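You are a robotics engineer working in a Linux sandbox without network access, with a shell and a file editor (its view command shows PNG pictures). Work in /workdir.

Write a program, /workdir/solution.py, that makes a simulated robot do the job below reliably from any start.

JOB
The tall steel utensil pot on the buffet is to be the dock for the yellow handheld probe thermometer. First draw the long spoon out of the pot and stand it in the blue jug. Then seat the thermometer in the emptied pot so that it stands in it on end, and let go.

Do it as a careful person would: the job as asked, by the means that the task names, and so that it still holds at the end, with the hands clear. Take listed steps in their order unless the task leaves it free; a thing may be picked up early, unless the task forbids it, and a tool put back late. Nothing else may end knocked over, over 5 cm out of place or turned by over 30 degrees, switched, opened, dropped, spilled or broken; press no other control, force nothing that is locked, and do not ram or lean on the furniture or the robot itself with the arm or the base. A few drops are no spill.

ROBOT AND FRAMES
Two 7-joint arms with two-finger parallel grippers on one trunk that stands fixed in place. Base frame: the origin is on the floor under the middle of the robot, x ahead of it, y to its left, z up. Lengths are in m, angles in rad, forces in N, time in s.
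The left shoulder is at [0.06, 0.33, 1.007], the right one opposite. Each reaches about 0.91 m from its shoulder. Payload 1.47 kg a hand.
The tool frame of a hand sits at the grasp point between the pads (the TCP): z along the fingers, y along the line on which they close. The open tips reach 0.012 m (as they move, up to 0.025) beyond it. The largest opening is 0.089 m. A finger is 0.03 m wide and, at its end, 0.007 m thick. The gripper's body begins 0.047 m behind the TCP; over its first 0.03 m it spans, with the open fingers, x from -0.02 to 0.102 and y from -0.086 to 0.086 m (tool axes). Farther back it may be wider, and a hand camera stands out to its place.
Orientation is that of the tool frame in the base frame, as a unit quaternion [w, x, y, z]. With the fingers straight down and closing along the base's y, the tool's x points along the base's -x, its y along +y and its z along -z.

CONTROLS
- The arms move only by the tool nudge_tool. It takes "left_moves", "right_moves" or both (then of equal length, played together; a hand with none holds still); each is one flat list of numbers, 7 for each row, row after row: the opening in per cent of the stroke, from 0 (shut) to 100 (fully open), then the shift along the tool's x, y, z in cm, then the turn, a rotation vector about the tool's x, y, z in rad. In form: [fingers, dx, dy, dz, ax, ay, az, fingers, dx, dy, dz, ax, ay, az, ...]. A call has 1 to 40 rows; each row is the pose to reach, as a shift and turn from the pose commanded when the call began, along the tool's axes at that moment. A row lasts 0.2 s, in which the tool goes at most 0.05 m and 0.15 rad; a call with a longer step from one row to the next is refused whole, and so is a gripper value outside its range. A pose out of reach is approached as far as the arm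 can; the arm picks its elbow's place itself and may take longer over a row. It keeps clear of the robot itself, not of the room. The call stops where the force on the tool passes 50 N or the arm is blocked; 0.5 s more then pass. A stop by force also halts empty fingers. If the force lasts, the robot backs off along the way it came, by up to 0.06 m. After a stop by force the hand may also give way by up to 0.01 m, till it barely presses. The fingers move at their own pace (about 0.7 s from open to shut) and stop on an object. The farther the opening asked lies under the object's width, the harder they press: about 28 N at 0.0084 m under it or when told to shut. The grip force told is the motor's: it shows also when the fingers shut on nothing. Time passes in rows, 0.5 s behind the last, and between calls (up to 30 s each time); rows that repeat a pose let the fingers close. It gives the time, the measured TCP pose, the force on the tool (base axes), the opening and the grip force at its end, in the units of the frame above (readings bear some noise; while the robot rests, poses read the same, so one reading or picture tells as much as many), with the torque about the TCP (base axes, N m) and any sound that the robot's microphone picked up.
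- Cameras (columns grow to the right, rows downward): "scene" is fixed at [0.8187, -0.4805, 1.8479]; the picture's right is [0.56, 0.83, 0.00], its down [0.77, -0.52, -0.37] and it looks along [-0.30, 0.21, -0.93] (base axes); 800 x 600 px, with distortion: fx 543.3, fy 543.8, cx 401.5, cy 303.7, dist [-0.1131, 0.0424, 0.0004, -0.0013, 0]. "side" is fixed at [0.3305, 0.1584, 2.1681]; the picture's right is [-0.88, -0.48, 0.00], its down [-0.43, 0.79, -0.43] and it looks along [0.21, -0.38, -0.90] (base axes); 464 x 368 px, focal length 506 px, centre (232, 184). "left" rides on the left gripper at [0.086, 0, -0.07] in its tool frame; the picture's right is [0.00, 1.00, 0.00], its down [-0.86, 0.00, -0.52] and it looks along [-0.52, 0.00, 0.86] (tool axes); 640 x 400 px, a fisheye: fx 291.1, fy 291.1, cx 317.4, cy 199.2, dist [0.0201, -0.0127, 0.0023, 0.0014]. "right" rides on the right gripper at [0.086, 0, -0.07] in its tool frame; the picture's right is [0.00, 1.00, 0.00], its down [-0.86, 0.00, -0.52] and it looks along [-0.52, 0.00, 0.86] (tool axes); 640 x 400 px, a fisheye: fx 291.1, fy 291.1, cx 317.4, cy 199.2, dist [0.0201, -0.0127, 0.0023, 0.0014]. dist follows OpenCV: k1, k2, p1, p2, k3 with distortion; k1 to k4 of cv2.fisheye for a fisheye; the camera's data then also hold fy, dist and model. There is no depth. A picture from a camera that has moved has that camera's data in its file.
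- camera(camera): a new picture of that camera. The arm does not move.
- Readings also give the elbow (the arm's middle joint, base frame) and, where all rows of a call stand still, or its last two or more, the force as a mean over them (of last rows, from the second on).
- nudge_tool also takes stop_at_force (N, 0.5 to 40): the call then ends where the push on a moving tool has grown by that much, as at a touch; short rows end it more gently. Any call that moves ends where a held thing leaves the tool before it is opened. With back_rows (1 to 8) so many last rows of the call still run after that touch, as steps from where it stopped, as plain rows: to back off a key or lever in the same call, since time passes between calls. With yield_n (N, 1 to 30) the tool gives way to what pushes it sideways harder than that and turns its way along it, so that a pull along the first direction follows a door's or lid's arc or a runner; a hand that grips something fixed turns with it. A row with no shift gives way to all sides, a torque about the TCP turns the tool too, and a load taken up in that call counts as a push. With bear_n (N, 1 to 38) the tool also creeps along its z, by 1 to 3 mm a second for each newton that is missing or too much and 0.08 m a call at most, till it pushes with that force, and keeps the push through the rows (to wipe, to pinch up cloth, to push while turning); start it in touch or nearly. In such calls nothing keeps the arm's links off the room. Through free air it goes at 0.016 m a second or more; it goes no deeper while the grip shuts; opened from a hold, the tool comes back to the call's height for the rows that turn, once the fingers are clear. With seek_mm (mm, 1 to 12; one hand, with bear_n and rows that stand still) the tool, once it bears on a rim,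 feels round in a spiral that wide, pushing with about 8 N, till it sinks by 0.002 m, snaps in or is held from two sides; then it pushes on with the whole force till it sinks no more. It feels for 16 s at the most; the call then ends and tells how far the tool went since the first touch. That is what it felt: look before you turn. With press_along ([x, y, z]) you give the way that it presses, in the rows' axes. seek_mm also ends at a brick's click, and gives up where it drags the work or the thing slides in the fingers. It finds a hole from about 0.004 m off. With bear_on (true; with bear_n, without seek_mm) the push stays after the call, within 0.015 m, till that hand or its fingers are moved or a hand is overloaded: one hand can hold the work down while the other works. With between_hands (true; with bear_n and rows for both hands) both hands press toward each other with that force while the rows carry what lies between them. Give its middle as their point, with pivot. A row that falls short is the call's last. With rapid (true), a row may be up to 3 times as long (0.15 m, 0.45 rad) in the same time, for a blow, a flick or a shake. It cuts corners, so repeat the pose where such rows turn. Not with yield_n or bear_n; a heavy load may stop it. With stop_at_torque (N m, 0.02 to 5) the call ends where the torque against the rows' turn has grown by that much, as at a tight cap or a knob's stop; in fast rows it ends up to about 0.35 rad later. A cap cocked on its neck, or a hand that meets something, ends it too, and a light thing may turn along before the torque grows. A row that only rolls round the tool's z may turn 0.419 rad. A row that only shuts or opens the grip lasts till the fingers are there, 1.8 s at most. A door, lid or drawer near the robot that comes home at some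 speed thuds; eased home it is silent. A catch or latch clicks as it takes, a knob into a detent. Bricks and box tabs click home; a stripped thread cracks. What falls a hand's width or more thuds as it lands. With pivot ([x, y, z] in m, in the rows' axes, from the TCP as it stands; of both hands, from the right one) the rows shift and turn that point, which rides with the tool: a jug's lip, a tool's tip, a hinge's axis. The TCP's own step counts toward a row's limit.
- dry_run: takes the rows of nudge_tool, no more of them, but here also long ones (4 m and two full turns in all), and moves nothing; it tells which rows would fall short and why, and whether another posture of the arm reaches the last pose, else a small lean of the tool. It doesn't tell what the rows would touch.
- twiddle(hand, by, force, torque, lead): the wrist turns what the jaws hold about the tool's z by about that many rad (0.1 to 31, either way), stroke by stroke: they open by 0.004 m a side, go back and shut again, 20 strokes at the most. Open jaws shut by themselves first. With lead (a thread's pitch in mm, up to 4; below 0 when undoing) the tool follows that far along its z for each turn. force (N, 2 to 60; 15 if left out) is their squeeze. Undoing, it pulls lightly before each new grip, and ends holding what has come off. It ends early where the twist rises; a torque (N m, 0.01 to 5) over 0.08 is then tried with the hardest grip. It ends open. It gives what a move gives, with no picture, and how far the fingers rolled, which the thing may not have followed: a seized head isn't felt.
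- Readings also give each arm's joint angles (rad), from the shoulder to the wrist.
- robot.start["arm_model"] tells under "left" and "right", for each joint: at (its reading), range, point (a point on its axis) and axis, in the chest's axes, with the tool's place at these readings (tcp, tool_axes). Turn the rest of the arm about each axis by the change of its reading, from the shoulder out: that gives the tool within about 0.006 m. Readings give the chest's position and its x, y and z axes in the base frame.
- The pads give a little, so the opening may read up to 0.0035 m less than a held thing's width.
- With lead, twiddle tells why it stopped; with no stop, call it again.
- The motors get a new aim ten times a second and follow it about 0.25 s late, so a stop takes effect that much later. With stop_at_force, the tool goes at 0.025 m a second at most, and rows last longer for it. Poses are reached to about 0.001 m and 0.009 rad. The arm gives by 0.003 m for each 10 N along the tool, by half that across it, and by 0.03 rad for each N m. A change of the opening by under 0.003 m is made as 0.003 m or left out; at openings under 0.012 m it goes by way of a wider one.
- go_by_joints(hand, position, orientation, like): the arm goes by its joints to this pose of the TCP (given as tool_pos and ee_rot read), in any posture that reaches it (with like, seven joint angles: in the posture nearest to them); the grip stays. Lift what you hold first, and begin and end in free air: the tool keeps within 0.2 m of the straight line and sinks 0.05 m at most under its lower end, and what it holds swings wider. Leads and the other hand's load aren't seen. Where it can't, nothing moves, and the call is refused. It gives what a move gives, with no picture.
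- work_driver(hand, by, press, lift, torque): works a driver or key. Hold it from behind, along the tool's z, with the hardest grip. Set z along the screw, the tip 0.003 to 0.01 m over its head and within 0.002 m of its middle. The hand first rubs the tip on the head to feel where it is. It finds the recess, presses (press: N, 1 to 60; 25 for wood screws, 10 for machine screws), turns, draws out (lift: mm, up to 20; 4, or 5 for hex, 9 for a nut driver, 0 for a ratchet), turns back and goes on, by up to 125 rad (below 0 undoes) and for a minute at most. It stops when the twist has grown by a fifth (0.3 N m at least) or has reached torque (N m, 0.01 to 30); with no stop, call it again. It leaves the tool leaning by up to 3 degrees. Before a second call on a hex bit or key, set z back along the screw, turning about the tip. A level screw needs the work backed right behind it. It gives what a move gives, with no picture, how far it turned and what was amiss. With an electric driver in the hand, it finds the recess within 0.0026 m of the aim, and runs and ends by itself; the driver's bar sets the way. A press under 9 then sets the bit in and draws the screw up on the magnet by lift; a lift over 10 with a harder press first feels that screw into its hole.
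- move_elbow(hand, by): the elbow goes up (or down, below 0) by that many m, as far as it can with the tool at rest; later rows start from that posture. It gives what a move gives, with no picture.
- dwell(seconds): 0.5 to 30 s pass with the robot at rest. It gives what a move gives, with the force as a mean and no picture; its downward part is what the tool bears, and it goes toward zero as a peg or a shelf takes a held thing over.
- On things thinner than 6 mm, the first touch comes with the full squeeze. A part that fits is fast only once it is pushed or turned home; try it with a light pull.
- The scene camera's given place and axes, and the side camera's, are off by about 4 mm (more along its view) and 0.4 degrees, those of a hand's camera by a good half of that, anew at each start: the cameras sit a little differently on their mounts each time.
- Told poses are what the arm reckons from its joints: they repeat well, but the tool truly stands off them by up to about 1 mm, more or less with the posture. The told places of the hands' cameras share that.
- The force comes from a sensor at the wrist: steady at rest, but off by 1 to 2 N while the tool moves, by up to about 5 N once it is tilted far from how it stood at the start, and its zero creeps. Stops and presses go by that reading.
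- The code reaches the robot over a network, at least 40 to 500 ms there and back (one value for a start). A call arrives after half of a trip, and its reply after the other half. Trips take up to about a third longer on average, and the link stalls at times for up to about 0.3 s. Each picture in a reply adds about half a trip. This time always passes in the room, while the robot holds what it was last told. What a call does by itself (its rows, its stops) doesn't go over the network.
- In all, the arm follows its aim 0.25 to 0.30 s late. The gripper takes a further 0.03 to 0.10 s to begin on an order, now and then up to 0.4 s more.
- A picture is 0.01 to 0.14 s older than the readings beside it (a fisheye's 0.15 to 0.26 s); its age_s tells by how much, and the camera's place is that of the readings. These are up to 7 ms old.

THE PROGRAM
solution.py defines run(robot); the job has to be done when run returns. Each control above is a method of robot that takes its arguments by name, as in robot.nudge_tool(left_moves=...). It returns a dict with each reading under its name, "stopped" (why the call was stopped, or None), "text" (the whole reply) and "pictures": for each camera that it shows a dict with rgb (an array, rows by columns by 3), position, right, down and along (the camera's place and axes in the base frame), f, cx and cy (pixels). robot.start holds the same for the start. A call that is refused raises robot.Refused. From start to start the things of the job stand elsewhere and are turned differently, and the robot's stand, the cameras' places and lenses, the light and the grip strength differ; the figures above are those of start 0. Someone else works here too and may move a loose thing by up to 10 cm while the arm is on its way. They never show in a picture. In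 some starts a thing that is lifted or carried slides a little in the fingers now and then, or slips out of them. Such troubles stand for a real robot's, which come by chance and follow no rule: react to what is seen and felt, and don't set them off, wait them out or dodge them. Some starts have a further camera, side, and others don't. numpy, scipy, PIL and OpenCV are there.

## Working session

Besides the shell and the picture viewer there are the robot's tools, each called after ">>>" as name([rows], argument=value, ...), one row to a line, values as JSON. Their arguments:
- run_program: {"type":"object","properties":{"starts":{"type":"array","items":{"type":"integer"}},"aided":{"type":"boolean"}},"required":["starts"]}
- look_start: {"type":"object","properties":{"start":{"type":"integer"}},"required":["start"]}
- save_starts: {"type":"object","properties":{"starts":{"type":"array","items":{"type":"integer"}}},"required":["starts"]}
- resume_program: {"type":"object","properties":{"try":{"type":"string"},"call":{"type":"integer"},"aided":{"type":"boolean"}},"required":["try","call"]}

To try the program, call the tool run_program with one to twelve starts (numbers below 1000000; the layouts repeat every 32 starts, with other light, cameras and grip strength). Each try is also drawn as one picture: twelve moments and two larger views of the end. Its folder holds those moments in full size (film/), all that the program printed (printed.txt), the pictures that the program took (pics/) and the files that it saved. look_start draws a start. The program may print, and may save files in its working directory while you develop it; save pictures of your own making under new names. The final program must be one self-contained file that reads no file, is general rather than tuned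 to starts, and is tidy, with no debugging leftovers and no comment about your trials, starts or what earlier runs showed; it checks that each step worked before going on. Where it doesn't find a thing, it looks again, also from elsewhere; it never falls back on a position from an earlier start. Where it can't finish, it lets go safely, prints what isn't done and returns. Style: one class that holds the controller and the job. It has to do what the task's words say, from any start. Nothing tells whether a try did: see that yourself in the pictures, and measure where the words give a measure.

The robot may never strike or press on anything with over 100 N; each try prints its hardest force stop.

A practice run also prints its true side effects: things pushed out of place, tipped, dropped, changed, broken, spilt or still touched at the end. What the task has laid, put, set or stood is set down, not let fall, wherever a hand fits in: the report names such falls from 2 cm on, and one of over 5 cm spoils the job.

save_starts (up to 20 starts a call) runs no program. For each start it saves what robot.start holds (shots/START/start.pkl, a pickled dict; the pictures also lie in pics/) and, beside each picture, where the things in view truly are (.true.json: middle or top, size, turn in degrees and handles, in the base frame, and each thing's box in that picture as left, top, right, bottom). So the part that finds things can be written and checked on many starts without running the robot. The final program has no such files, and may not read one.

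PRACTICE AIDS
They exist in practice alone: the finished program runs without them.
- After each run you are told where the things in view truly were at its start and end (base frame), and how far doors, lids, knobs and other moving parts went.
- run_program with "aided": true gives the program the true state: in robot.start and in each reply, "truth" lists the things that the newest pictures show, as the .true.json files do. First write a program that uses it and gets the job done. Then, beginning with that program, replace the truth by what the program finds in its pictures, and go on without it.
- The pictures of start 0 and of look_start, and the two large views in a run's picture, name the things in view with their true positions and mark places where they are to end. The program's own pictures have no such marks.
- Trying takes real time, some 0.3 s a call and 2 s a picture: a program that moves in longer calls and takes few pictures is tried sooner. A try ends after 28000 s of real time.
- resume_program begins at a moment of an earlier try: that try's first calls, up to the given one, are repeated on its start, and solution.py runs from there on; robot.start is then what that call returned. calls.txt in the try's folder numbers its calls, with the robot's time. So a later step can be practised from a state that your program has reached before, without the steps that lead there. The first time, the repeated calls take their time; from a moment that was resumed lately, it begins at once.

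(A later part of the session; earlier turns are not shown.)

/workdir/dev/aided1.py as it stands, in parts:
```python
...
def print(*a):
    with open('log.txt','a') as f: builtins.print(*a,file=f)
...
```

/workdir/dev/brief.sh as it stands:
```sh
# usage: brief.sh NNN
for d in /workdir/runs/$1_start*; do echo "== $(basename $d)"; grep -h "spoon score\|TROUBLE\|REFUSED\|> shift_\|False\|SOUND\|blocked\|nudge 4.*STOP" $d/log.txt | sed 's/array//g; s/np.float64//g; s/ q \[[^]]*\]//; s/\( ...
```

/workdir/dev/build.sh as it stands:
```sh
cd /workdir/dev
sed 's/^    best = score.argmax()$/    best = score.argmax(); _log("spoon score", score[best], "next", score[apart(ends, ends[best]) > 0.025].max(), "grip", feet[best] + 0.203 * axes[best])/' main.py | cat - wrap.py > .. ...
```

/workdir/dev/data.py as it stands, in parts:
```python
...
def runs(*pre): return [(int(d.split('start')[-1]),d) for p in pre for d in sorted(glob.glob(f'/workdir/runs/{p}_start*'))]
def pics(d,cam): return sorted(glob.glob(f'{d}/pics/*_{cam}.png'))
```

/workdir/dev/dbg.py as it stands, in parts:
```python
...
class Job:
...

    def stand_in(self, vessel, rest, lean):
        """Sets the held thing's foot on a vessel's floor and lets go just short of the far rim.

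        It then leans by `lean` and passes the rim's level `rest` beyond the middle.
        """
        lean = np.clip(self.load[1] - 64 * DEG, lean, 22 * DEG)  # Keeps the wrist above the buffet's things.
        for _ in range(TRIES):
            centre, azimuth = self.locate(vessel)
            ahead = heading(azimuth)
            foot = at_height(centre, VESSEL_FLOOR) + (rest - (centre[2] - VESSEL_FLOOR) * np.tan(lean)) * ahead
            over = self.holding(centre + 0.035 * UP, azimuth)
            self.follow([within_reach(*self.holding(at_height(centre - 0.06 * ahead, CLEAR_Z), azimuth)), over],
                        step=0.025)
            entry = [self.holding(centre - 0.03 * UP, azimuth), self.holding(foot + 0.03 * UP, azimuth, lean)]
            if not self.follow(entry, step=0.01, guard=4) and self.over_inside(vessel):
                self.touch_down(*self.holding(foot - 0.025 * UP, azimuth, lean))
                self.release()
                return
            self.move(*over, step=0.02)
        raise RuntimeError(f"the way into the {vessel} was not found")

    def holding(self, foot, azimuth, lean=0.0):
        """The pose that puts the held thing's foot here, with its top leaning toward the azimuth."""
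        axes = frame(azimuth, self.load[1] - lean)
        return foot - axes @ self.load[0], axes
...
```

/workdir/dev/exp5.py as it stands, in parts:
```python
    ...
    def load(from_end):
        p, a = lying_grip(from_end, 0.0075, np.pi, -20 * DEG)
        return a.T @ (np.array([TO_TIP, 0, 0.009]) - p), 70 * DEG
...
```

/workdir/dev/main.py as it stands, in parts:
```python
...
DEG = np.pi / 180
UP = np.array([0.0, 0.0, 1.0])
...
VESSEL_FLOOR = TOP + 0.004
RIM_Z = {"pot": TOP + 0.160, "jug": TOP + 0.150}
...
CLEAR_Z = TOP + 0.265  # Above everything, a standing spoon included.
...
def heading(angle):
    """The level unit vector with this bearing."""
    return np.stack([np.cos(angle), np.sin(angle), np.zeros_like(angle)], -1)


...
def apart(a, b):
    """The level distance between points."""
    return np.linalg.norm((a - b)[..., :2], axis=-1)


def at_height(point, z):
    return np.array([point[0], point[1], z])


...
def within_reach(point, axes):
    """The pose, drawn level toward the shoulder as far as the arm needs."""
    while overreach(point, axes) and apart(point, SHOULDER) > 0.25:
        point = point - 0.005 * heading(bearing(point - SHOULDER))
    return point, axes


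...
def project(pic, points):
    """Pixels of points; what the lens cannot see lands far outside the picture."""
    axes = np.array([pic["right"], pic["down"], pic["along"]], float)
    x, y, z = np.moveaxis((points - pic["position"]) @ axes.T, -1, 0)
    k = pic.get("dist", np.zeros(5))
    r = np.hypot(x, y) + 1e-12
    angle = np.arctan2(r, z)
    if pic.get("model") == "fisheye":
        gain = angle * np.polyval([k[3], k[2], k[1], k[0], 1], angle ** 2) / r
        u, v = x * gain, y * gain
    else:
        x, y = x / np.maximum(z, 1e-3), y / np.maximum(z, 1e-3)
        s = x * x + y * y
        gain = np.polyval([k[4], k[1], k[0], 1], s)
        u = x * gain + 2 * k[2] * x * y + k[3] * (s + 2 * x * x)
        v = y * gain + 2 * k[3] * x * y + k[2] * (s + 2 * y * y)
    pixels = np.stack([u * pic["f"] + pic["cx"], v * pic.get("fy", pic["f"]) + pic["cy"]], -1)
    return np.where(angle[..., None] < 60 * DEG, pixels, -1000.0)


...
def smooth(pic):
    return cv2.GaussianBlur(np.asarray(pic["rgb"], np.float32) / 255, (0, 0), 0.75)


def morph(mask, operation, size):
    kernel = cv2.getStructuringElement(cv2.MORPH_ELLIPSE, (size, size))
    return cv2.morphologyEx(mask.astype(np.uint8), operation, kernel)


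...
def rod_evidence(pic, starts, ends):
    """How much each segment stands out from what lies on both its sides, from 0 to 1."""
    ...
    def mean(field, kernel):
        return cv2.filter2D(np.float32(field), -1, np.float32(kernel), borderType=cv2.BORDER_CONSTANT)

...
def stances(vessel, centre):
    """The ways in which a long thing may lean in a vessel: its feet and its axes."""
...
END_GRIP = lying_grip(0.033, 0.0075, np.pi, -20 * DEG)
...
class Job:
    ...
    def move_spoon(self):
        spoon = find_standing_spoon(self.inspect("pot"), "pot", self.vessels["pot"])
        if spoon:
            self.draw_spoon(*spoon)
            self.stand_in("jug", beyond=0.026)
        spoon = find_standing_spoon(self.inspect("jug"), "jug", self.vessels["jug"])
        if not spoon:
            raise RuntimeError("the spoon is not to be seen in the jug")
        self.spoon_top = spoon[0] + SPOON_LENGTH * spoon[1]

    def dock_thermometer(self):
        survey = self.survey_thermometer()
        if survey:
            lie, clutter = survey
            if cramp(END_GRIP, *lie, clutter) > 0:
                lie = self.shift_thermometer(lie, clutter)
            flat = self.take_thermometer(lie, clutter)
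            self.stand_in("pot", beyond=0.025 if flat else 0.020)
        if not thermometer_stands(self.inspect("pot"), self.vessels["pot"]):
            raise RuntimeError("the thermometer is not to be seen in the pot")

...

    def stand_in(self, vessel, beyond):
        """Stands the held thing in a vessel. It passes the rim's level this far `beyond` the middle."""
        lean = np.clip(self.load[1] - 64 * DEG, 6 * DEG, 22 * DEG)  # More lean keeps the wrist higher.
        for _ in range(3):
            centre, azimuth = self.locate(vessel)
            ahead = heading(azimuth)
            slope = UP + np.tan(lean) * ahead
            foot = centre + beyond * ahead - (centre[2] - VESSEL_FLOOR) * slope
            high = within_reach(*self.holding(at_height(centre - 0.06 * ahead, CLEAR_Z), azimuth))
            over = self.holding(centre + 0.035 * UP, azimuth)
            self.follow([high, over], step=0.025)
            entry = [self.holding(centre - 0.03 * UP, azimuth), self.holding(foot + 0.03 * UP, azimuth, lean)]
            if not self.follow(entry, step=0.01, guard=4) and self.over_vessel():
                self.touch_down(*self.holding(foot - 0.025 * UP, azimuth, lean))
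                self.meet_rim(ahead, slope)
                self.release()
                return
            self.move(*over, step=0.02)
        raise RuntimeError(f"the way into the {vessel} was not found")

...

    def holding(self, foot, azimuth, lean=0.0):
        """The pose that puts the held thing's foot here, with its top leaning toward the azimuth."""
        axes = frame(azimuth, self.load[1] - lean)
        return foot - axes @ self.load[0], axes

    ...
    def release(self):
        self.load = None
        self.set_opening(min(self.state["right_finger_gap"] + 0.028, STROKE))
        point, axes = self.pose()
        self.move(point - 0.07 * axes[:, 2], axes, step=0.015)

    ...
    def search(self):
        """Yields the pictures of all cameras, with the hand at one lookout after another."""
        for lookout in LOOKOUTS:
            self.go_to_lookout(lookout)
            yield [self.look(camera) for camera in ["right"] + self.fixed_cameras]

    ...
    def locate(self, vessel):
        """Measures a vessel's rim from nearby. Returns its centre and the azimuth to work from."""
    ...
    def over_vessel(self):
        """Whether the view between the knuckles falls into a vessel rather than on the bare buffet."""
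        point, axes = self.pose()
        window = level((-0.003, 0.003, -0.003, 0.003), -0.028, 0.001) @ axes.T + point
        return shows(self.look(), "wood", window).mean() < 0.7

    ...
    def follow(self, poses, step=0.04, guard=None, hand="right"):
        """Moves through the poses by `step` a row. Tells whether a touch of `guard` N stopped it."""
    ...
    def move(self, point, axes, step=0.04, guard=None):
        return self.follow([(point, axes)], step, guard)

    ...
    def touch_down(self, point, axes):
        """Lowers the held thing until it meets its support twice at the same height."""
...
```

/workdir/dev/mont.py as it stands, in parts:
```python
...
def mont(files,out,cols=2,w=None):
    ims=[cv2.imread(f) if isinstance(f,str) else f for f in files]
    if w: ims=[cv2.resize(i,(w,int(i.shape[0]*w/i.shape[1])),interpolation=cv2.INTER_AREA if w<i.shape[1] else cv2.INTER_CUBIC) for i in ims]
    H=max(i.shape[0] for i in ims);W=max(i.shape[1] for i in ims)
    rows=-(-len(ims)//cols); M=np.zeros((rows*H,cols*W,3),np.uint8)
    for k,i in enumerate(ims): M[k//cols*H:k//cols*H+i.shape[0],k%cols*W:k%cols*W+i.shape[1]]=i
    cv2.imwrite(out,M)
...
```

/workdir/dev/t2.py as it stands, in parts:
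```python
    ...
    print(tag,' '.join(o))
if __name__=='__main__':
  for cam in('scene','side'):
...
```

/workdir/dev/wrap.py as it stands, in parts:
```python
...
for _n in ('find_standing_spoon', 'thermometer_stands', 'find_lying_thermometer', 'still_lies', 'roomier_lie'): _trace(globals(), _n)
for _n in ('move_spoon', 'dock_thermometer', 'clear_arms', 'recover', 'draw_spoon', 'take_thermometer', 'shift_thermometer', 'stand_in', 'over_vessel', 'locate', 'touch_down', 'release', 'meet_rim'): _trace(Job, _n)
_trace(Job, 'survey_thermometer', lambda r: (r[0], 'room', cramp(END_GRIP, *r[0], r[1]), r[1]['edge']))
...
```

```bash
cd /workdir && cp dev/main.py dev/main_feel.py && python3 - <<'E'
p='dev/main.py'; s=open(p).read()
a=s.index('    def stand_in(self'); b=s.index('    def holding(self')
s=s[:a]+'''    def stand_in(self, vessel, rest, lean):
        """Stands the held thing in a vessel, passing the rim's level `rest` beyond the middle.

        It is let go when it already leans at the far rim, as a fall onto the rim makes its foot skid.
        """
        lean = max(lean, self.load[1] - 66 * DEG)  # More lean keeps the wrist higher.
        for _ in range(3):
            centre, azimuth = self.locate(vessel)
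            ahead = heading(azimuth)
            foot = centre + rest * ahead - (centre[2] - VESSEL_FLOOR) * (UP + np.tan(lean) * ahead)
            high = within_reach(*self.holding(at_height(centre - 0.06 * ahead, CLEAR_Z), azimuth))
            over = self.holding(centre + 0.035 * UP, azimuth)
            self.follow([high, over], step=0.025)
            entry = [self.holding(centre - 0.03 * UP, azimuth),
                     self.holding(foot + 0.03 * UP - 0.012 * ahead, azimuth, lean)]
            if not self.follow(entry, step=0.01, guard=4) and self.over_vessel():
                self.move(*self.holding(foot + 0.018 * UP, azimuth, lean), step=0.004)
                self.touch_down(*self.holding(foot - 0.025 * UP, azimuth, lean))
                self.release()
                return
            self.move(*over, step=0.02)
        raise RuntimeError(f"the way into the {vessel} was not found")

'''+s[b:]
s=s.replace('self.stand_in("jug", beyond=0.026)','self.stand_in("jug", rest=0.039, lean=9 * DEG)').replace('self.stand_in("pot", beyond=0.025 if flat else 0.020)','self.stand_in("pot", rest=0.0355 if flat else 0.031, lean=4 * DEG)')
open(p,'w').write(s)
E
sed -i "s/, 'meet_rim')/)/" dev/wrap.py; sh dev/build.sh
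cd dev; cat > t_hand.py <<'E'
# in-hand pose of the thermometer (truth) against the rows of its yellow blob, at the pot's locate picture
import re,ast; from data import *; from main import *
for s,d in runs('006','007','011','012','017',*__import__('sys').argv[1:]):
    L=[l for l in open(d+'/log.txt') if 'camera right' in l]
    F=pics(d,'right')[1:]
    for l,f in zip(L,F):
        t=[x for x in ast.literal_eval(l[l.index('['):]) if x[0].startswith('probe')]
        if not t or not 1.03<t[0][1][2]<1.06: continue
        p=load(f); _,c,yaw,tilt=t[0]
        y=p['right']; al=p['along']; dn=p['down']; a=np.arctan2(0.516,0.857)
        x=-np.sin(a)*al-np.cos(a)*dn; z=np.cos(a)*al-np.sin(a)*dn
        axes=np.column_stack([x,y,z]); point=p['position']-axes@np.array([0.086,0,-0.07])
        down=hd(yaw)*abs(np.cos(tilt*DEG))-UP*np.sin(tilt*DEG)
        gp,ga=END_GRIP
        loc=lambda q: (ga@(axes.T@(q-point))+gp)
        rim=loc(np.array(c)-0.047*down); dd=ga@axes.T@down
        h,ss,v=cv2.split(cv2.cvtColor(smooth(p),cv2.COLOR_RGB2HSV)); warm=(h>26)&(h<40)&(ss>0.6)&(v>0.3); h=h-np.median(h[warm])
        m=morph((h>8)&(h<35)&(ss>0.42)&(v>0.1),cv2.MORPH_OPEN,3)[150:380,250:390]
        r=np.flatnonzero(m.sum(1)>8); w=m.sum(1)
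        print(s,'along %.1f back %.1f droop %.1f'%((rim[0]-0.013)*1000,(0.009-rim[2])*1000,-np.degrees(np.arcsin(dd[2]))),'rows',round(r[0]+150-p['cy']),round(r[-1]+150-p['cy']),'len',r[-1]-r[0],'w',w.max(),'f',round(p['f']))
E
python3 t_hand.py
```

```text
0 along -0.8 back -0.4 droop 0.1 rows 1 116 len 115 w 90 f 291
10 along -2.7 back 0.0 droop -0.6 rows -3 109 len 112 w 84 f 291
17 along 3.0 back 1.8 droop 6.8 rows 21 114 len 93 w 91 f 291
8 along -4.2 back -0.3 droop -0.2 rows 1 115 len 114 w 88 f 291
7 along 2.8 back 3.1 droop 2.7 rows 8 105 len 97 w 84 f 291
10 along -3.0 back 0.4 droop -0.1 rows -1 106 len 107 w 83 f 291
13 along 1.7 back -0.6 droop -0.2 rows 2 116 len 114 w 92 f 291
16 along -0.7 back -0.7 droop 0.2 rows 7 122 len 115 w 92 f 291
2 along 1.6 back 0.1 droop -0.0 rows -1 114 len 115 w 87 f 291
3 along 2.4 back 1.6 droop 1.5 rows 12 118 len 106 w 88 f 291
4 along 4.6 back -0.5 droop 0.7 rows 7 113 len 106 w 88 f 291
5 along 4.5 back 0.7 droop 1.1 rows 10 119 len 109 w 89 f 291
6 along 1.8 back -1.0 droop -0.5 rows 4 119 len 115 w 90 f 291
11 along 1.1 back -0.7 droop 0.2 rows 3 119 len 116 w 92 f 291
14 along 2.6 back 0.2 droop -0.2 rows 1 129 len 128 w 94 f 291
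15 along -0.8 back -0.4 droop 0.0 rows 3 120 len 117 w 92 f 291
35 along -1.0 back -0.3 droop 0.3 rows 3 118 len 115 w 91 f 291
38 along -2.3 back -0.4 droop 0.6 rows 0 118 len 118 w 93 f 291
48 along 1.5 back -0.0 droop -0.2 rows 1 117 len 116 w 89 f 291
```

>>> run_program(starts=[43,44,46,70,18,19,32,49], aided=true)

```text
start 43: the program ran to its end; ended at 184 s after 115 calls; force stops 0; side effects: none; picture: runs/019_start43/film.png
truly, at the start (base frame, m): long spoon middle [0.64, -0.117, 1.02], turned -151.0 degrees; spare jug top [0.515, -0.069, 0.905], turned 4.0 degrees; probe thermometer middle [0.325, -0.359, 0.909], turned 55.0 degrees; utensil pot top [0.67, -0.1, 0.904], turned -171.0 degrees; margarine tub lid middle [0.418, 0.119, 0.961], turned -66.0 degrees; enamel jug middle [0.492, -0.071, 0.975], turned 4.0 degrees; margarine tub middle [0.418, 0.119, 0.933], turned -66.0 degrees; cream cheese tub lid middle [0.418, 0.214, 0.981], turned -75.0 degrees; cheese slice middle [0.299, 0.139, 0.927], turned 66.0 degrees; cheese slice middle [0.311, 0.15, 0.921], turned 14.0 degrees; thermometer button middle [0.276, -0.428, 0.921], slid to -0.0 (shut 0.0, open 0.003); cheese slice middle [0.301, 0.137, 0.918], turned -12.0 degrees; cheese slice middle [0.299, 0.159, 0.924], turned 40.0 degrees; cheese platter middle [0.358, 0.154, 0.908], turned -90.0 degrees; cheese slice middle [0.303, 0.137, 0.909], turned -90.0 degrees; cream cheese tub middle [0.418, 0.214, 0.943], turned -75.0 degrees
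truly, at the end (base frame, m): long spoon middle [0.54, -0.044, 1.021], turned -132.0 degrees; spare jug top [0.515, -0.069, 0.905], turned 4.0 degrees; probe thermometer middle [0.699, -0.085, 1.014], turned -144.0 degrees; utensil pot top [0.67, -0.1, 0.904], turned -171.0 degrees; cream cheese tub lid middle [0.418, 0.214, 0.981], turned -75.0 degrees; jam pouch middle [0.541, -0.288, 0.977], turned -96.0 degrees; thermometer button middle [0.694, -0.088, 1.099], slid to -0.0 (shut 0.0, open 0.003); jam pouch middle [0.593, -0.288, 0.977], turned -96.0 degrees; margarine tub lid middle [0.418, 0.119, 0.961], turned -66.0 degrees; cheese slice middle [0.299, 0.159, 0.924], turned 40.0 degrees; cheese slice middle [0.299, 0.139, 0.927], turned 66.0 degrees; cream cheese tub middle [0.418, 0.214, 0.943], turned -75.0 degrees; cheese slice middle [0.311, 0.15, 0.921], turned 14.0 degrees; enamel jug middle [0.492, -0.071, 0.975], turned 4.0 degrees; cheese slice middle [0.297, 0.157, 0.915], turned -38.0 degrees; cheese slice middle [0.301, 0.137, 0.918], turned -12.0 degrees
truly, parts that move: thermometer button slides from 0 (shut) to 3 (open) mm: -0 at the start, -0 to -0 on the way, -0 at the end; bread tongs arm turns from 0 (shut) to 14 (open) degrees: -0 at the start, -0 to -0 on the way, -0 at the end; toaster lever slides from 0 (shut) to 76 (open) mm: -0 at the start, -0 to -0 on the way, -0 at the end; toaster cancel button slides from 0 (shut) to 2 (open) mm: -0 at the start, -0 to -0 on the way, -0 at the end; toaster browning dial turns from 0 (shut) to 250 (open) degrees: 100 at the start, 100 to 100 on the way, 100 at the end; toaster oven temperature dial turns from 0 (shut) to 270 (open) degrees: 0 at the start, 0 to 0 on the way, 0 at the end

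start 44: the program ran to its end; ended at 225 s after 139 calls; force stops 0; side effects: none; picture: runs/019_start44/film.png
truly, at the start (base frame, m): long spoon middle [0.811, -0.17, 1.02], turned 30.0 degrees; spare jug top [0.526, -0.108, 0.905], turned 82.0 degrees; probe thermometer middle [0.444, -0.328, 0.909], turned 64.0 degrees; utensil pot top [0.781, -0.188, 0.904], turned 10.0 degrees; margarine tub lid middle [0.468, 0.069, 0.961], turned -66.0 degrees; cream cheese tub lid middle [0.468, 0.164, 0.981], turned -75.0 degrees; cheese slice middle [0.349, 0.089, 0.927], turned 66.0 degrees; cheese slice middle [0.349, 0.109, 0.924], turned 40.0 degrees; cheese slice middle [0.361, 0.1, 0.921], turned 14.0 degrees; cheese slice middle [0.351, 0.087, 0.918], turned -12.0 degrees; margarine tub middle [0.468, 0.069, 0.933], turned -66.0 degrees; cheese slice middle [0.347, 0.107, 0.915], turned -38.0 degrees; cheese slice middle [0.36, 0.104, 0.912], turned -64.0 degrees; thermometer button middle [0.407, -0.405, 0.921], slid to -0.0 (shut 0.0, open 0.003); cheese slice middle [0.353, 0.087, 0.909], turned -90.0 degrees; cream cheese tub middle [0.468, 0.164, 0.943], turned -75.0 degrees
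truly, at the end (base frame, m): long spoon middle [0.552, -0.085, 1.021], turned 45.0 degrees; spare jug top [0.526, -0.108, 0.905], turned 82.0 degrees; probe thermometer middle [0.811, -0.173, 1.014], turned -140.0 degrees; utensil pot top [0.781, -0.188, 0.904], turned 10.0 degrees; cream cheese tub lid middle [0.468, 0.164, 0.981], turned -75.0 degrees; enamel jug middle [0.523, -0.131, 0.975], turned 82.0 degrees; jam pouch middle [0.591, -0.339, 0.977], turned -96.0 degrees; cheese slice middle [0.349, 0.109, 0.924], turned 40.0 degrees; cheese slice middle [0.349, 0.089, 0.927], turned 66.0 degrees; jam pouch middle [0.643, -0.339, 0.977], turned -96.0 degrees; cheese slice middle [0.361, 0.1, 0.921], turned 14.0 degrees; cheese slice middle [0.347, 0.107, 0.915], turned -38.0 degrees; cream cheese tub middle [0.468, 0.164, 0.943], turned -75.0 degrees; cheese slice middle [0.351, 0.087, 0.918], turned -12.0 degrees; margarine tub lid middle [0.468, 0.069, 0.961], turned -66.0 degrees; cheese slice middle [0.36, 0.104, 0.912], turned -64.0 degrees
truly, parts that move: thermometer button slides from 0 (shut) to 3 (open) mm: -0 at the start, -0 to -0 on the way, -0 at the end; bread tongs arm turns from 0 (shut) to 14 (open) degrees: -0 at the start, -0 to -0 on the way, -0 at the end; toaster browning dial turns from 0 (shut) to 250 (open) degrees: 100 at the start, 100 to 100 on the way, 100 at the end; toaster lever slides from 0 (shut) to 76 (open) mm: -0 at the start, -0 to -0 on the way, -0 at the end; toaster cancel button slides from 0 (shut) to 2 (open) mm: -0 at the start, -0 to -0 on the way, -0 at the end; toaster oven temperature dial turns from 0 (shut) to 270 (open) degrees: 0 at the start, 0 to 0 on the way, 0 at the end
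trouble: dock_thermometer the thermometer is no longer where it was seen

start 46: the program ran to its end; ended at 247 s after 154 calls; force stops 0; side effects: none; picture: runs/019_start46/film.png
truly, at the start (base frame, m): long spoon middle [0.611, -0.188, 1.02], turned -138.0 degrees; spare jug top [0.441, -0.215, 0.905], turned -20.0 degrees; probe thermometer middle [0.348, -0.446, 0.909], turned -93.0 degrees; utensil pot top [0.637, -0.164, 0.904], turned -158.0 degrees; cheese slice middle [0.349, 0.089, 0.927], turned 66.0 degrees; margarine tub lid middle [0.468, 0.069, 0.961], turned -66.0 degrees; cheese slice middle [0.349, 0.109, 0.924], turned 40.0 degrees; cheese slice middle [0.351, 0.087, 0.918], turned -12.0 degrees; cheese slice middle [0.361, 0.1, 0.921], turned 14.0 degrees; cheese slice middle [0.347, 0.107, 0.915], turned -38.0 degrees; cream cheese tub lid middle [0.468, 0.164, 0.981], turned -75.0 degrees; cheese slice middle [0.353, 0.087, 0.909], turned -90.0 degrees; cheese slice middle [0.36, 0.104, 0.912], turned -64.0 degrees; margarine tub middle [0.468, 0.069, 0.933], turned -66.0 degrees; thermometer button middle [0.352, -0.361, 0.921], slid to -0.0 (shut 0.0, open 0.003); cheese platter middle [0.408, 0.104, 0.908], turned -90.0 degrees
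truly, at the end (base frame, m): long spoon middle [0.461, -0.185, 1.021], turned -121.0 degrees; spare jug top [0.442, -0.215, 0.905], turned -19.0 degrees; probe thermometer middle [0.662, -0.138, 1.014], turned -140.0 degrees; thermometer button middle [0.658, -0.145, 1.099], slid to -0.0 (shut 0.0, open 0.003); enamel jug middle [0.421, -0.208, 0.975], turned -19.0 degrees; cream cheese tub lid middle [0.468, 0.164, 0.981], turned -75.0 degrees; jam pouch middle [0.591, -0.339, 0.977], turned -96.0 degrees; cheese slice middle [0.349, 0.109, 0.924], turned 40.0 degrees; utensil pot middle [0.642, -0.165, 0.98], turned -152.0 degrees; cheese slice middle [0.349, 0.089, 0.927], turned 66.0 degrees; jam pouch middle [0.643, -0.339, 0.977], turned -96.0 degrees; cheese slice middle [0.361, 0.1, 0.921], turned 14.0 degrees; cheese slice middle [0.347, 0.107, 0.915], turned -38.0 degrees; cream cheese tub middle [0.468, 0.164, 0.943], turned -75.0 degrees; margarine tub lid middle [0.468, 0.069, 0.961], turned -66.0 degrees; cheese slice middle [0.351, 0.087, 0.918], turned -12.0 degrees
truly, parts that move: thermometer button slides from 0 (shut) to 3 (open) mm: -0 at the start, -0 to -0 on the way, -0 at the end; toaster cancel button slides from 0 (shut) to 2 (open) mm: -0 at the start, -0 to -0 on the way, -0 at the end; toaster lever slides from 0 (shut) to 76 (open) mm: -0 at the start, -0 to -0 on the way, -0 at the end; toaster browning dial turns from 0 (shut) to 250 (open) degrees: 100 at the start, 100 to 100 on the way, 100 at the end; bread tongs arm turns from 0 (shut) to 14 (open) degrees: -0 at the start, -0 to -0 on the way, -0 at the end
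trouble: dock_thermometer the thermometer is no longer where it was seen

start 70: the program ran to its end; ended at 174 s after 120 calls; force stops 0; side effects: none; picture: runs/019_start70/film.png
truly, at the start (base frame, m): long spoon middle [0.822, -0.315, 1.02], turned 117.0 degrees; spare jug top [0.404, -0.34, 0.905], turned -160.0 degrees; probe thermometer middle [0.328, -0.552, 0.909], turned -84.0 degrees; utensil pot top [0.838, -0.346, 0.904], turned 97.0 degrees; enamel jug middle [0.425, -0.332, 0.975], turned -160.0 degrees; thermometer button middle [0.319, -0.467, 0.921], slid to -0.0 (shut 0.0, open 0.003); bread tongs middle [0.556, -0.492, 0.907], turned -5.0 degrees; bread tongs arm middle [0.561, -0.473, 0.907], turned to -0.0 degrees (shut 0.0, open 14.0); margarine tub lid middle [0.468, 0.069, 0.961], turned -66.0 degrees; cheese slice middle [0.349, 0.089, 0.927], turned 66.0 degrees; jam pouch middle [0.591, -0.339, 0.977], turned -96.0 degrees; cheese slice middle [0.351, 0.087, 0.918], turned -12.0 degrees; cheese slice middle [0.349, 0.109, 0.924], turned 40.0 degrees; cheese slice middle [0.361, 0.1, 0.921], turned 14.0 degrees; cake cover middle [0.536, -0.724, 0.984], turned -132.0 degrees; cheese slice middle [0.353, 0.087, 0.909], turned -90.0 degrees
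truly, at the end (base frame, m): long spoon middle [0.429, -0.31, 1.022], turned -130.0 degrees; spare jug top [0.404, -0.34, 0.905], turned -160.0 degrees; probe thermometer middle [0.869, -0.333, 1.014], turned -161.0 degrees; utensil pot top [0.841, -0.347, 0.904], turned 101.0 degrees; enamel jug middle [0.425, -0.332, 0.975], turned -160.0 degrees; cream cheese tub lid middle [0.468, 0.164, 0.981], turned -75.0 degrees; jam pouch middle [0.591, -0.339, 0.977], turned -96.0 degrees; cheese slice middle [0.349, 0.109, 0.924], turned 40.0 degrees; cheese slice middle [0.349, 0.089, 0.927], turned 66.0 degrees; jam pouch middle [0.643, -0.339, 0.977], turned -96.0 degrees; cheese slice middle [0.361, 0.1, 0.921], turned 14.0 degrees; cheese slice middle [0.347, 0.107, 0.915], turned -38.0 degrees; cream cheese tub middle [0.468, 0.164, 0.943], turned -75.0 degrees; cheese slice middle [0.351, 0.087, 0.918], turned -12.0 degrees; margarine tub lid middle [0.468, 0.069, 0.961], turned -66.0 degrees; cheese slice middle [0.36, 0.104, 0.912], turned -64.0 degrees
truly, parts that move: thermometer button slides from 0 (shut) to 3 (open) mm: -0 at the start, -0 to -0 on the way, -0 at the end; bread tongs arm turns from 0 (shut) to 14 (open) degrees: -0 at the start, -0 to -0 on the way, -0 at the end; bread box lid turns from 0 (shut) to 88 (open) degrees: -0 at the start, -0 to -0 on the way, -0 at the end; toaster browning dial turns from 0 (shut) to 250 (open) degrees: 100 at the start, 100 to 100 on the way, 100 at the end; toaster cancel button slides from 0 (shut) to 2 (open) mm: -0 at the start, -0 to -0 on the way, -0 at the end; toaster oven temperature dial turns from 0 (shut) to 270 (open) degrees: 0 at the start, 0 to 0 on the way, 0 at the end

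start 18: the program ran to its end; ended at 468 s after 316 calls; force stops 0; side effects: none; picture: runs/019_start18/film.png
truly, at the start (base frame, m): long spoon middle [0.78, -0.227, 1.02], turned 110.0 degrees; spare jug top [0.575, -0.157, 0.905], turned 15.0 degrees; probe thermometer middle [0.366, -0.43, 0.909], turned 82.0 degrees; utensil pot top [0.792, -0.26, 0.904], turned 90.0 degrees; cheese slice middle [0.349, 0.039, 0.927], turned 66.0 degrees; margarine tub lid middle [0.468, 0.019, 0.961], turned -66.0 degrees; cheese slice middle [0.349, 0.059, 0.924], turned 40.0 degrees; cheese slice middle [0.351, 0.037, 0.918], turned -12.0 degrees; cheese slice middle [0.361, 0.05, 0.921], turned 14.0 degrees; cheese slice middle [0.347, 0.057, 0.915], turned -38.0 degrees; cheese slice middle [0.353, 0.037, 0.909], turned -90.0 degrees; cheese slice middle [0.36, 0.054, 0.912], turned -64.0 degrees; cream cheese tub lid middle [0.468, 0.114, 0.981], turned -75.0 degrees; thermometer button middle [0.355, -0.514, 0.921], slid to -0.0 (shut 0.0, open 0.003); margarine tub middle [0.468, 0.019, 0.933], turned -66.0 degrees; cheese platter middle [0.408, 0.054, 0.908], turned -90.0 degrees
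truly, at the end (base frame, m): long spoon middle [0.606, -0.14, 1.02], turned 151.0 degrees; spare jug top [0.575, -0.157, 0.905], turned 15.0 degrees; probe thermometer middle [0.366, -0.43, 0.909], turned 82.0 degrees; utensil pot top [0.792, -0.26, 0.904], turned 90.0 degrees; enamel jug middle [0.553, -0.163, 0.975], turned 15.0 degrees; cream cheese tub lid middle [0.468, 0.114, 0.981], turned -75.0 degrees; jam pouch middle [0.591, -0.389, 0.977], turned -96.0 degrees; napkin wad middle [0.384, 0.456, 0.983], turned -90.0 degrees; cheese slice middle [0.349, 0.059, 0.924], turned 40.0 degrees; jam pouch middle [0.643, -0.389, 0.977], turned -96.0 degrees; cream cheese tub middle [0.468, 0.114, 0.943], turned -75.0 degrees; napkin wad middle [0.384, 0.473, 0.98], turned -90.0 degrees; cheese slice middle [0.349, 0.039, 0.927], turned 66.0 degrees; cheese slice middle [0.361, 0.05, 0.921], turned 14.0 degrees; cheese slice middle [0.347, 0.057, 0.915], turned -38.0 degrees; cheese slice middle [0.36, 0.054, 0.912], turned -64.0 degrees
truly, parts that move: thermometer button slides from 0 (shut) to 3 (open) mm: -0 at the start, -0 to -0 on the way, -0 at the end; bread tongs arm turns from 0 (shut) to 14 (open) degrees: -0 at the start, -0 to -0 on the way, -0 at the end; toaster browning dial turns from 0 (shut) to 250 (open) degrees: 100 at the start, 100 to 100 on the way, 100 at the end; toaster lever slides from 0 (shut) to 76 (open) mm: -0 at the start, -0 to -0 on the way, -0 at the end; toaster cancel button slides from 0 (shut) to 2 (open) mm: -0 at the start, -0 to -0 on the way, -0 at the end
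trouble: move_spoon the spoon is not to be seen in the jug
trouble: move_spoon the fingers missed their grip
trouble: move_spoon the fingers missed their grip
trouble: move_spoon the fingers missed their grip
trouble: move_spoon the fingers missed their grip
trouble: move_spoon the fingers missed their grip
trouble: move_spoon the fingers missed their grip
trouble: move_spoon the fingers missed their grip
trouble: move_spoon the fingers missed their grip
trouble: move_spoon the fingers missed their grip
trouble: move_spoon the fingers missed their grip
trouble: move_spoon the fingers missed their grip
Not done: standing the spoon in the jug, seating the thermometer in the pot (the fingers missed their grip).

start 19: the program ran to its end; ended at 164 s after 115 calls; force stops 0; side effects: none; picture: runs/019_start19/film.png
truly, at the start (base frame, m): long spoon middle [0.619, -0.108, 1.02], turned -145.0 degrees; spare jug top [0.353, -0.119, 0.905], turned 137.0 degrees; probe thermometer middle [0.292, -0.379, 0.909], turned 103.0 degrees; utensil pot top [0.648, -0.088, 0.904], turned -165.0 degrees; napkin wad middle [0.334, 0.556, 0.983], turned -90.0 degrees; enamel jug middle [0.37, -0.135, 0.975], turned 137.0 degrees; napkin wad middle [0.334, 0.573, 0.98], turned -90.0 degrees; thermometer button middle [0.312, -0.461, 0.921], slid to -0.0 (shut 0.0, open 0.003); jam pouch middle [0.541, -0.289, 0.977], turned -96.0 degrees; napkin wad middle [0.334, 0.59, 0.977], turned -90.0 degrees; napkin wad middle [0.334, 0.608, 0.974], turned -90.0 degrees; napkin holder middle [0.334, 0.582, 0.97], turned -90.0 degrees; bread tongs middle [0.506, -0.442, 0.907], turned -5.0 degrees; serving board middle [0.453, 0.39, 0.92], turned -90.0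 degrees; bread tongs arm middle [0.511, -0.423, 0.907], turned to -0.0 degrees (shut 0.0, open 14.0); jam pouch middle [0.593, -0.289, 0.977], turned -96.0 degrees
truly, at the end (base frame, m): long spoon middle [0.359, -0.083, 1.021], turned -96.0 degrees; spare jug top [0.353, -0.119, 0.905], turned 137.0 degrees; probe thermometer middle [0.675, -0.069, 1.014], turned -150.0 degrees; utensil pot top [0.648, -0.088, 0.904], turned -165.0 degrees; napkin wad middle [0.334, 0.556, 0.983], turned -90.0 degrees; napkin wad middle [0.334, 0.573, 0.98], turned -90.0 degrees; thermometer button middle [0.671, -0.073, 1.099], slid to -0.0 (shut 0.0, open 0.003); jam pouch middle [0.541, -0.289, 0.977], turned -96.0 degrees; napkin wad middle [0.334, 0.59, 0.977], turned -90.0 degrees; napkin wad middle [0.334, 0.608, 0.974], turned -90.0 degrees; jam pouch middle [0.593, -0.289, 0.977], turned -96.0 degrees; enamel jug middle [0.37, -0.134, 0.975], turned 137.0 degrees; napkin holder middle [0.334, 0.582, 0.97], turned -90.0 degrees; jam pouch middle [0.645, -0.289, 0.977], turned -96.0 degrees; wooden caddy middle [0.591, -0.289, 0.93], turned -90.0 degrees; serving board middle [0.453, 0.39, 0.92], turned -90.0 degrees
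truly, parts that move: thermometer button slides from 0 (shut) to 3 (open) mm: -0 at the start, -0 to -0 on the way, -0 at the end; bread tongs arm turns from 0 (shut) to 14 (open) degrees: -0 at the start, -0 to -0 on the way, -0 at the end; toaster lever slides from 0 (shut) to 76 (open) mm: -0 at the start, -0 to -0 on the way, -0 at the end; toaster browning dial turns from 0 (shut) to 250 (open) degrees: 100 at the start, 100 to 100 on the way, 100 at the end; toaster cancel button slides from 0 (shut) to 2 (open) mm: -0 at the start, -0 to -0 on the way, -0 at the end; coffee maker lid turns from 0 (shut) to 100 (open) degrees: -0 at the start, -0 to -0 on the way, -0 at the end; toaster oven temperature dial turns from 0 (shut) to 270 (open) degrees: 0 at the start, 0 to 0 on the way, 0 at the end; toaster oven timer dial turns from 0 (shut) to 270 (open) degrees: -0 at the start, -0 to -0 on the way, -0 at the end

start 32: the program ran to its end; ended at 312 s after 169 calls; force stops 0; side effects: none; picture: runs/019_start32/film.png
truly, at the start (base frame, m): long spoon middle [0.845, -0.312, 1.02], turned 61.0 degrees; spare jug top [0.592, -0.151, 0.905], turned 174.0 degrees; probe thermometer middle [0.417, -0.415, 0.909], turned 140.0 degrees; utensil pot top [0.828, -0.343, 0.904], turned 41.0 degrees; margarine tub lid middle [0.468, 0.019, 0.961], turned -66.0 degrees; cream cheese tub lid middle [0.468, 0.114, 0.981], turned -75.0 degrees; thermometer button middle [0.482, -0.47, 0.921], slid to -0.0 (shut 0.0, open 0.003); cheese slice middle [0.349, 0.039, 0.927], turned 66.0 degrees; margarine tub middle [0.468, 0.019, 0.933], turned -66.0 degrees; cheese slice middle [0.361, 0.05, 0.921], turned 14.0 degrees; cheese slice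 middle [0.349, 0.059, 0.924], turned 40.0 degrees; cheese slice middle [0.351, 0.037, 0.918], turned -12.0 degrees; cheese slice middle [0.347, 0.057, 0.915], turned -38.0 degrees; cheese slice middle [0.36, 0.054, 0.912], turned -64.0 degrees; cheese slice middle [0.353, 0.037, 0.909], turned -90.0 degrees; cheese platter middle [0.408, 0.054, 0.908], turned -90.0 degrees
truly, at the end (base frame, m): long spoon middle [0.622, -0.135, 1.02], turned 32.0 degrees; spare jug top [0.592, -0.151, 0.905], turned 174.0 degrees; probe thermometer middle [0.86, -0.335, 1.014], turned -157.0 degrees; utensil pot top [0.829, -0.343, 0.904], turned 40.0 degrees; cream cheese tub lid middle [0.468, 0.114, 0.981], turned -75.0 degrees; enamel jug middle [0.615, -0.153, 0.975], turned 174.0 degrees; jam pouch middle [0.591, -0.388, 0.977], turned -96.0 degrees; napkin wad middle [0.384, 0.456, 0.983], turned -90.0 degrees; jam pouch middle [0.643, -0.388, 0.977], turned -96.0 degrees; cheese slice middle [0.349, 0.059, 0.924], turned 40.0 degrees; cream cheese tub middle [0.468, 0.114, 0.943], turned -75.0 degrees; napkin wad middle [0.384, 0.473, 0.98], turned -90.0 degrees; cheese slice middle [0.349, 0.039, 0.927], turned 66.0 degrees; cheese slice middle [0.361, 0.05, 0.921], turned 14.0 degrees; cheese slice middle [0.347, 0.057, 0.915], turned -38.0 degrees; cheese slice middle [0.36, 0.054, 0.912], turned -64.0 degrees
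truly, parts that move: thermometer button slides from 0 (shut) to 3 (open) mm: -0 at the start, -0 to -0 on the way, -0 at the end; bread tongs arm turns from 0 (shut) to 14 (open) degrees: -0 at the start, -0 to -0 on the way, -0 at the end; bread box lid turns from 0 (shut) to 88 (open) degrees: -0 at the start, -0 to -0 on the way, -0 at the end; toaster browning dial turns from 0 (shut) to 250 (open) degrees: 100 at the start, 100 to 100 on the way, 100 at the end; toaster cancel button slides from 0 (shut) to 2 (open) mm: -0 at the start, -0 to -0 on the way, -0 at the end; toaster lever slides from 0 (shut) to 76 (open) mm: -0 at the start, -0 to -0 on the way, -0 at the end
trouble: dock_thermometer the thermometer is no longer where it was seen

start 49: the program ran to its end; ended at 186 s after 115 calls; force stops 0; side effects: none; picture: runs/019_start49/film.png
truly, at the start (base frame, m): long spoon middle [0.843, -0.294, 1.02], turned 84.0 degrees; spare jug top [0.464, -0.247, 0.905], turned 80.0 degrees; probe thermometer middle [0.37, -0.53, 0.909], turned -90.0 degrees; utensil pot top [0.84, -0.329, 0.904], turned 64.0 degrees; enamel jug middle [0.46, -0.269, 0.975], turned 80.0 degrees; thermometer button middle [0.37, -0.445, 0.921], slid to -0.0 (shut 0.0, open 0.003); cheese slice middle [0.349, 0.039, 0.927], turned 66.0 degrees; margarine tub lid middle [0.468, 0.019, 0.961], turned -66.0 degrees; cheese slice middle [0.351, 0.037, 0.918], turned -12.0 degrees; cheese slice middle [0.349, 0.059, 0.924], turned 40.0 degrees; cheese slice middle [0.361, 0.05, 0.921], turned 14.0 degrees; cheese slice middle [0.353, 0.037, 0.909], turned -90.0 degrees; cheese slice middle [0.347, 0.057, 0.915], turned -38.0 degrees; cheese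 slice middle [0.36, 0.054, 0.912], turned -64.0 degrees; cream cheese tub lid middle [0.468, 0.114, 0.981], turned -75.0 degrees; margarine tub middle [0.468, 0.019, 0.933], turned -66.0 degrees
truly, at the end (base frame, m): long spoon middle [0.484, -0.219, 1.02], turned 55.0 degrees; spare jug top [0.464, -0.247, 0.905], turned 80.0 degrees; probe thermometer middle [0.876, -0.319, 1.013], turned 170.0 degrees; utensil pot top [0.846, -0.329, 0.904], turned 70.0 degrees; enamel jug middle [0.46, -0.269, 0.975], turned 80.0 degrees; cream cheese tub lid middle [0.468, 0.114, 0.981], turned -75.0 degrees; jam pouch middle [0.591, -0.388, 0.977], turned -96.0 degrees; napkin wad middle [0.384, 0.456, 0.983], turned -90.0 degrees; cheese slice middle [0.349, 0.059, 0.924], turned 40.0 degrees; jam pouch middle [0.643, -0.388, 0.977], turned -96.0 degrees; cream cheese tub middle [0.468, 0.114, 0.943], turned -75.0 degrees; napkin wad middle [0.384, 0.473, 0.98], turned -90.0 degrees; cheese slice middle [0.349, 0.039, 0.927], turned 66.0 degrees; cheese slice middle [0.361, 0.05, 0.921], turned 14.0 degrees; cheese slice middle [0.347, 0.057, 0.915], turned -38.0 degrees; cheese slice middle [0.36, 0.054, 0.912], turned -64.0 degrees
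truly, parts that move: thermometer button slides from 0 (shut) to 3 (open) mm: -0 at the start, -0 to -0 on the way, -0 at the end; bread tongs arm turns from 0 (shut) to 14 (open) degrees: -0 at the start, -0 to -0 on the way, -0 at the end; bread box lid turns from 0 (shut) to 88 (open) degrees: -0 at the start, -0 to -0 on the way, -0 at the end; toaster browning dial turns from 0 (shut) to 250 (open) degrees: 100 at the start, 100 to 100 on the way, 100 at the end; toaster cancel button slides from 0 (shut) to 2 (open) mm: -0 at the start, -0 to -0 on the way, -0 at the end; toaster lever slides from 0 (shut) to 76 (open) mm: -0 at the start, -0 to -0 on the way, -0 at the end
```

```bash
cd /workdir && sh dev/brief.sh 019
```

```text
== 019_start18
spoon score 0.533 next 0.315 
spoon score 0.280 next 0.197 
TROUBLE move_spoon the spoon is not to be seen in the jug
spoon score 0.343 next 0.297 
TROUBLE move_spoon the fingers missed their grip
spoon score 0.385 next 0.283 
TROUBLE move_spoon the fingers missed their grip
spoon score 0.328 next 0.268 
TROUBLE move_spoon the fingers missed their grip
spoon score 0.328 next 0.256 
TROUBLE move_spoon the fingers missed their grip
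spoon score 0.327 next 0.267 
TROUBLE move_spoon the fingers missed their grip
spoon score 0.338 next 0.257 
TROUBLE move_spoon the fingers missed their grip
spoon score 0.336 next 0.293 
TROUBLE move_spoon the fingers missed their grip
spoon score 0.354 next 0.285 
TROUBLE move_spoon the fingers missed their grip
spoon score 0.330 next 0.315 
TROUBLE move_spoon the fingers missed their grip
spoon score 0.349 next 0.290 
TROUBLE move_spoon the fingers missed their grip
spoon score 0.340 next 0.265 
TROUBLE move_spoon the fingers missed their grip
308    camera right [('long spoon', [0.606, -0.14, 1.02], 151.0, 11), ('probe thermometer', [0.366, -0.43, 0.909], 82.0, 0)]
== 019_start19
spoon score 0.438 next 0.263 
spoon score 0.446 next 0.184 
113    camera right [('long spoon', [0.359, -0.083, 1.021], -96.0, 9), ('probe thermometer', [0.675, -0.069, 1.014], -150.0, 86)]
== 019_start32
spoon score 0.530 next 0.297 
spoon score 0.532 next 0.161 
> shift_thermometer []
< still_lies [] False
TROUBLE dock_thermometer the thermometer is no longer where it was seen
> shift_thermometer []
167    camera right [('long spoon', [0.622, -0.135, 1.02], 32.0, 13), ('probe thermometer', [0.86, -0.335, 1.014], -157.0, 86)]
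== 019_start43
spoon score 0.476 next 0.266 
spoon score 0.448 next 0.182 
113    camera right [('long spoon', [0.54, -0.044, 1.021], -132.0, 10), ('probe thermometer', [0.699, -0.085, 1.014], -144.0, 86)]
== 019_start44
spoon score 0.469 next 0.343 
spoon score 0.423 next 0.151 
< still_lies [] False
TROUBLE dock_thermometer the thermometer is no longer where it was seen
137    camera right [('long spoon', [0.552, -0.085, 1.021], 45.0, 9), ('probe thermometer', [0.811, -0.173, 1.014], -140.0, 86)]
== 019_start46
spoon score 0.440 next 0.219 
spoon score 0.448 next 0.134 
< still_lies [] False
TROUBLE dock_thermometer the thermometer is no longer where it was seen
> shift_thermometer []
152    camera right [('long spoon', [0.461, -0.185, 1.021], -121.0, 10), ('probe thermometer', [0.662, -0.138, 1.014], -140.0, 88)]
== 019_start49
spoon score 0.516 next 0.290 
spoon score 0.447 next 0.124 
113    camera right [('long spoon', [0.484, -0.219, 1.02], 55.0, 13), ('probe thermometer', [0.876, -0.319, 1.013], 170.0, 84)]
== 019_start70
spoon score 0.600 next 0.246 
spoon score 0.331 next 0.181 
118    camera right [('long spoon', [0.429, -0.31, 1.022], -130.0, 6), ('probe thermometer', [0.869, -0.333, 1.014], -161.0, 85)]
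```

```bash
cd /workdir/dev && cat > sets.py <<'E'
# triples of inspect pictures, with the true spoon
import ast,pickle,re; from data import *; from main import *
def build(*pre):
    S=[]
    for s,d in runs(*pre):
        F=iter(pics(d,'right')[1:]); cur=None; last=None; lastsp=None
        for l in open(d+'/log.txt'):
            if l.startswith('< locate'): cur=dict(v=l.split("'")[1],f=[],c=[],start=s)
            elif l.startswith('> ') : cur=None
            elif 'camera right' in l:
                f=next(F); sp=[x for x in ast.literal_eval(l[l.index('['):]) if x[0].startswith('long')]
                if sp: lastsp=sp[0]
                if cur is not None: cur['f'].append(f); cur['sp']=lastsp
            elif l.startswith('< find_rims') and cur is not None:
                m=re.search(r'array\(\[([^\]]*)\]',l)
                if m: cur['c'].append([float(x) for x in m.group(1).split(',')])
            elif l.startswith('spoon score') and cur and len(cur['f'])==3:
                cur['c']=np.r_[np.mean(cur['c'],0),RIM_Z[cur['v']]]
                cur['has']=cur['sp'] is not None and apart(np.array(cur['sp'][1]),cur['c'])<0.05
                S.append(cur); cur=None
    return S
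if __name__=='__main__':
    import sys
    S=build('006','007','010','011','012','017','019',*sys.argv[1:]); pickle.dump(S,open('sets.pkl','wb'))
    from collections import Counter; print(Counter((s['v'],bool(s['has'])) for s in S))
E
python3 sets.py; cat > t_v.py <<'E'
import pickle; from data import *; from main import *; from mont import mont
S=pickle.load(open('sets.pkl','rb')); ims=[]
sel=[s for s in S if s['start']==18][:3]+[s for s in S if s['start'] in(15,) and s['v']=='jug']
for s in sel:
    P=[load(f) for f in s['f']]
    feet,axes=stances(s['v'],s['c']); st,en=feet+0.06*axes,feet+0.232*axes
    sc=np.mean([rod_evidence(p,st,en) for p in P],0); b=sc.argmax()
    for p in P:
        c=project(p,s['c']).astype(int); im=cv2.resize(p['rgb'][c[1]-130:c[1]+70,c[0]-100:c[0]+100,::-1],None,fx=1.6,fy=1.6,interpolation=cv2.INTER_CUBIC)
        for q in (st[b],en[b]): cv2.circle(im,tuple(np.int32((project(p,q)-c+[100,130])*1.6)),6,(0,0,255),1)
        ims.append(im)
mont([ims[3*j+i] for i in range(3) for j in range(4)],'/workdir/a.png',4)
E
python3 t_v.py
```

```text
Counter({('pot', True): 44, ('jug', True): 37, ('pot', False): 11})
```

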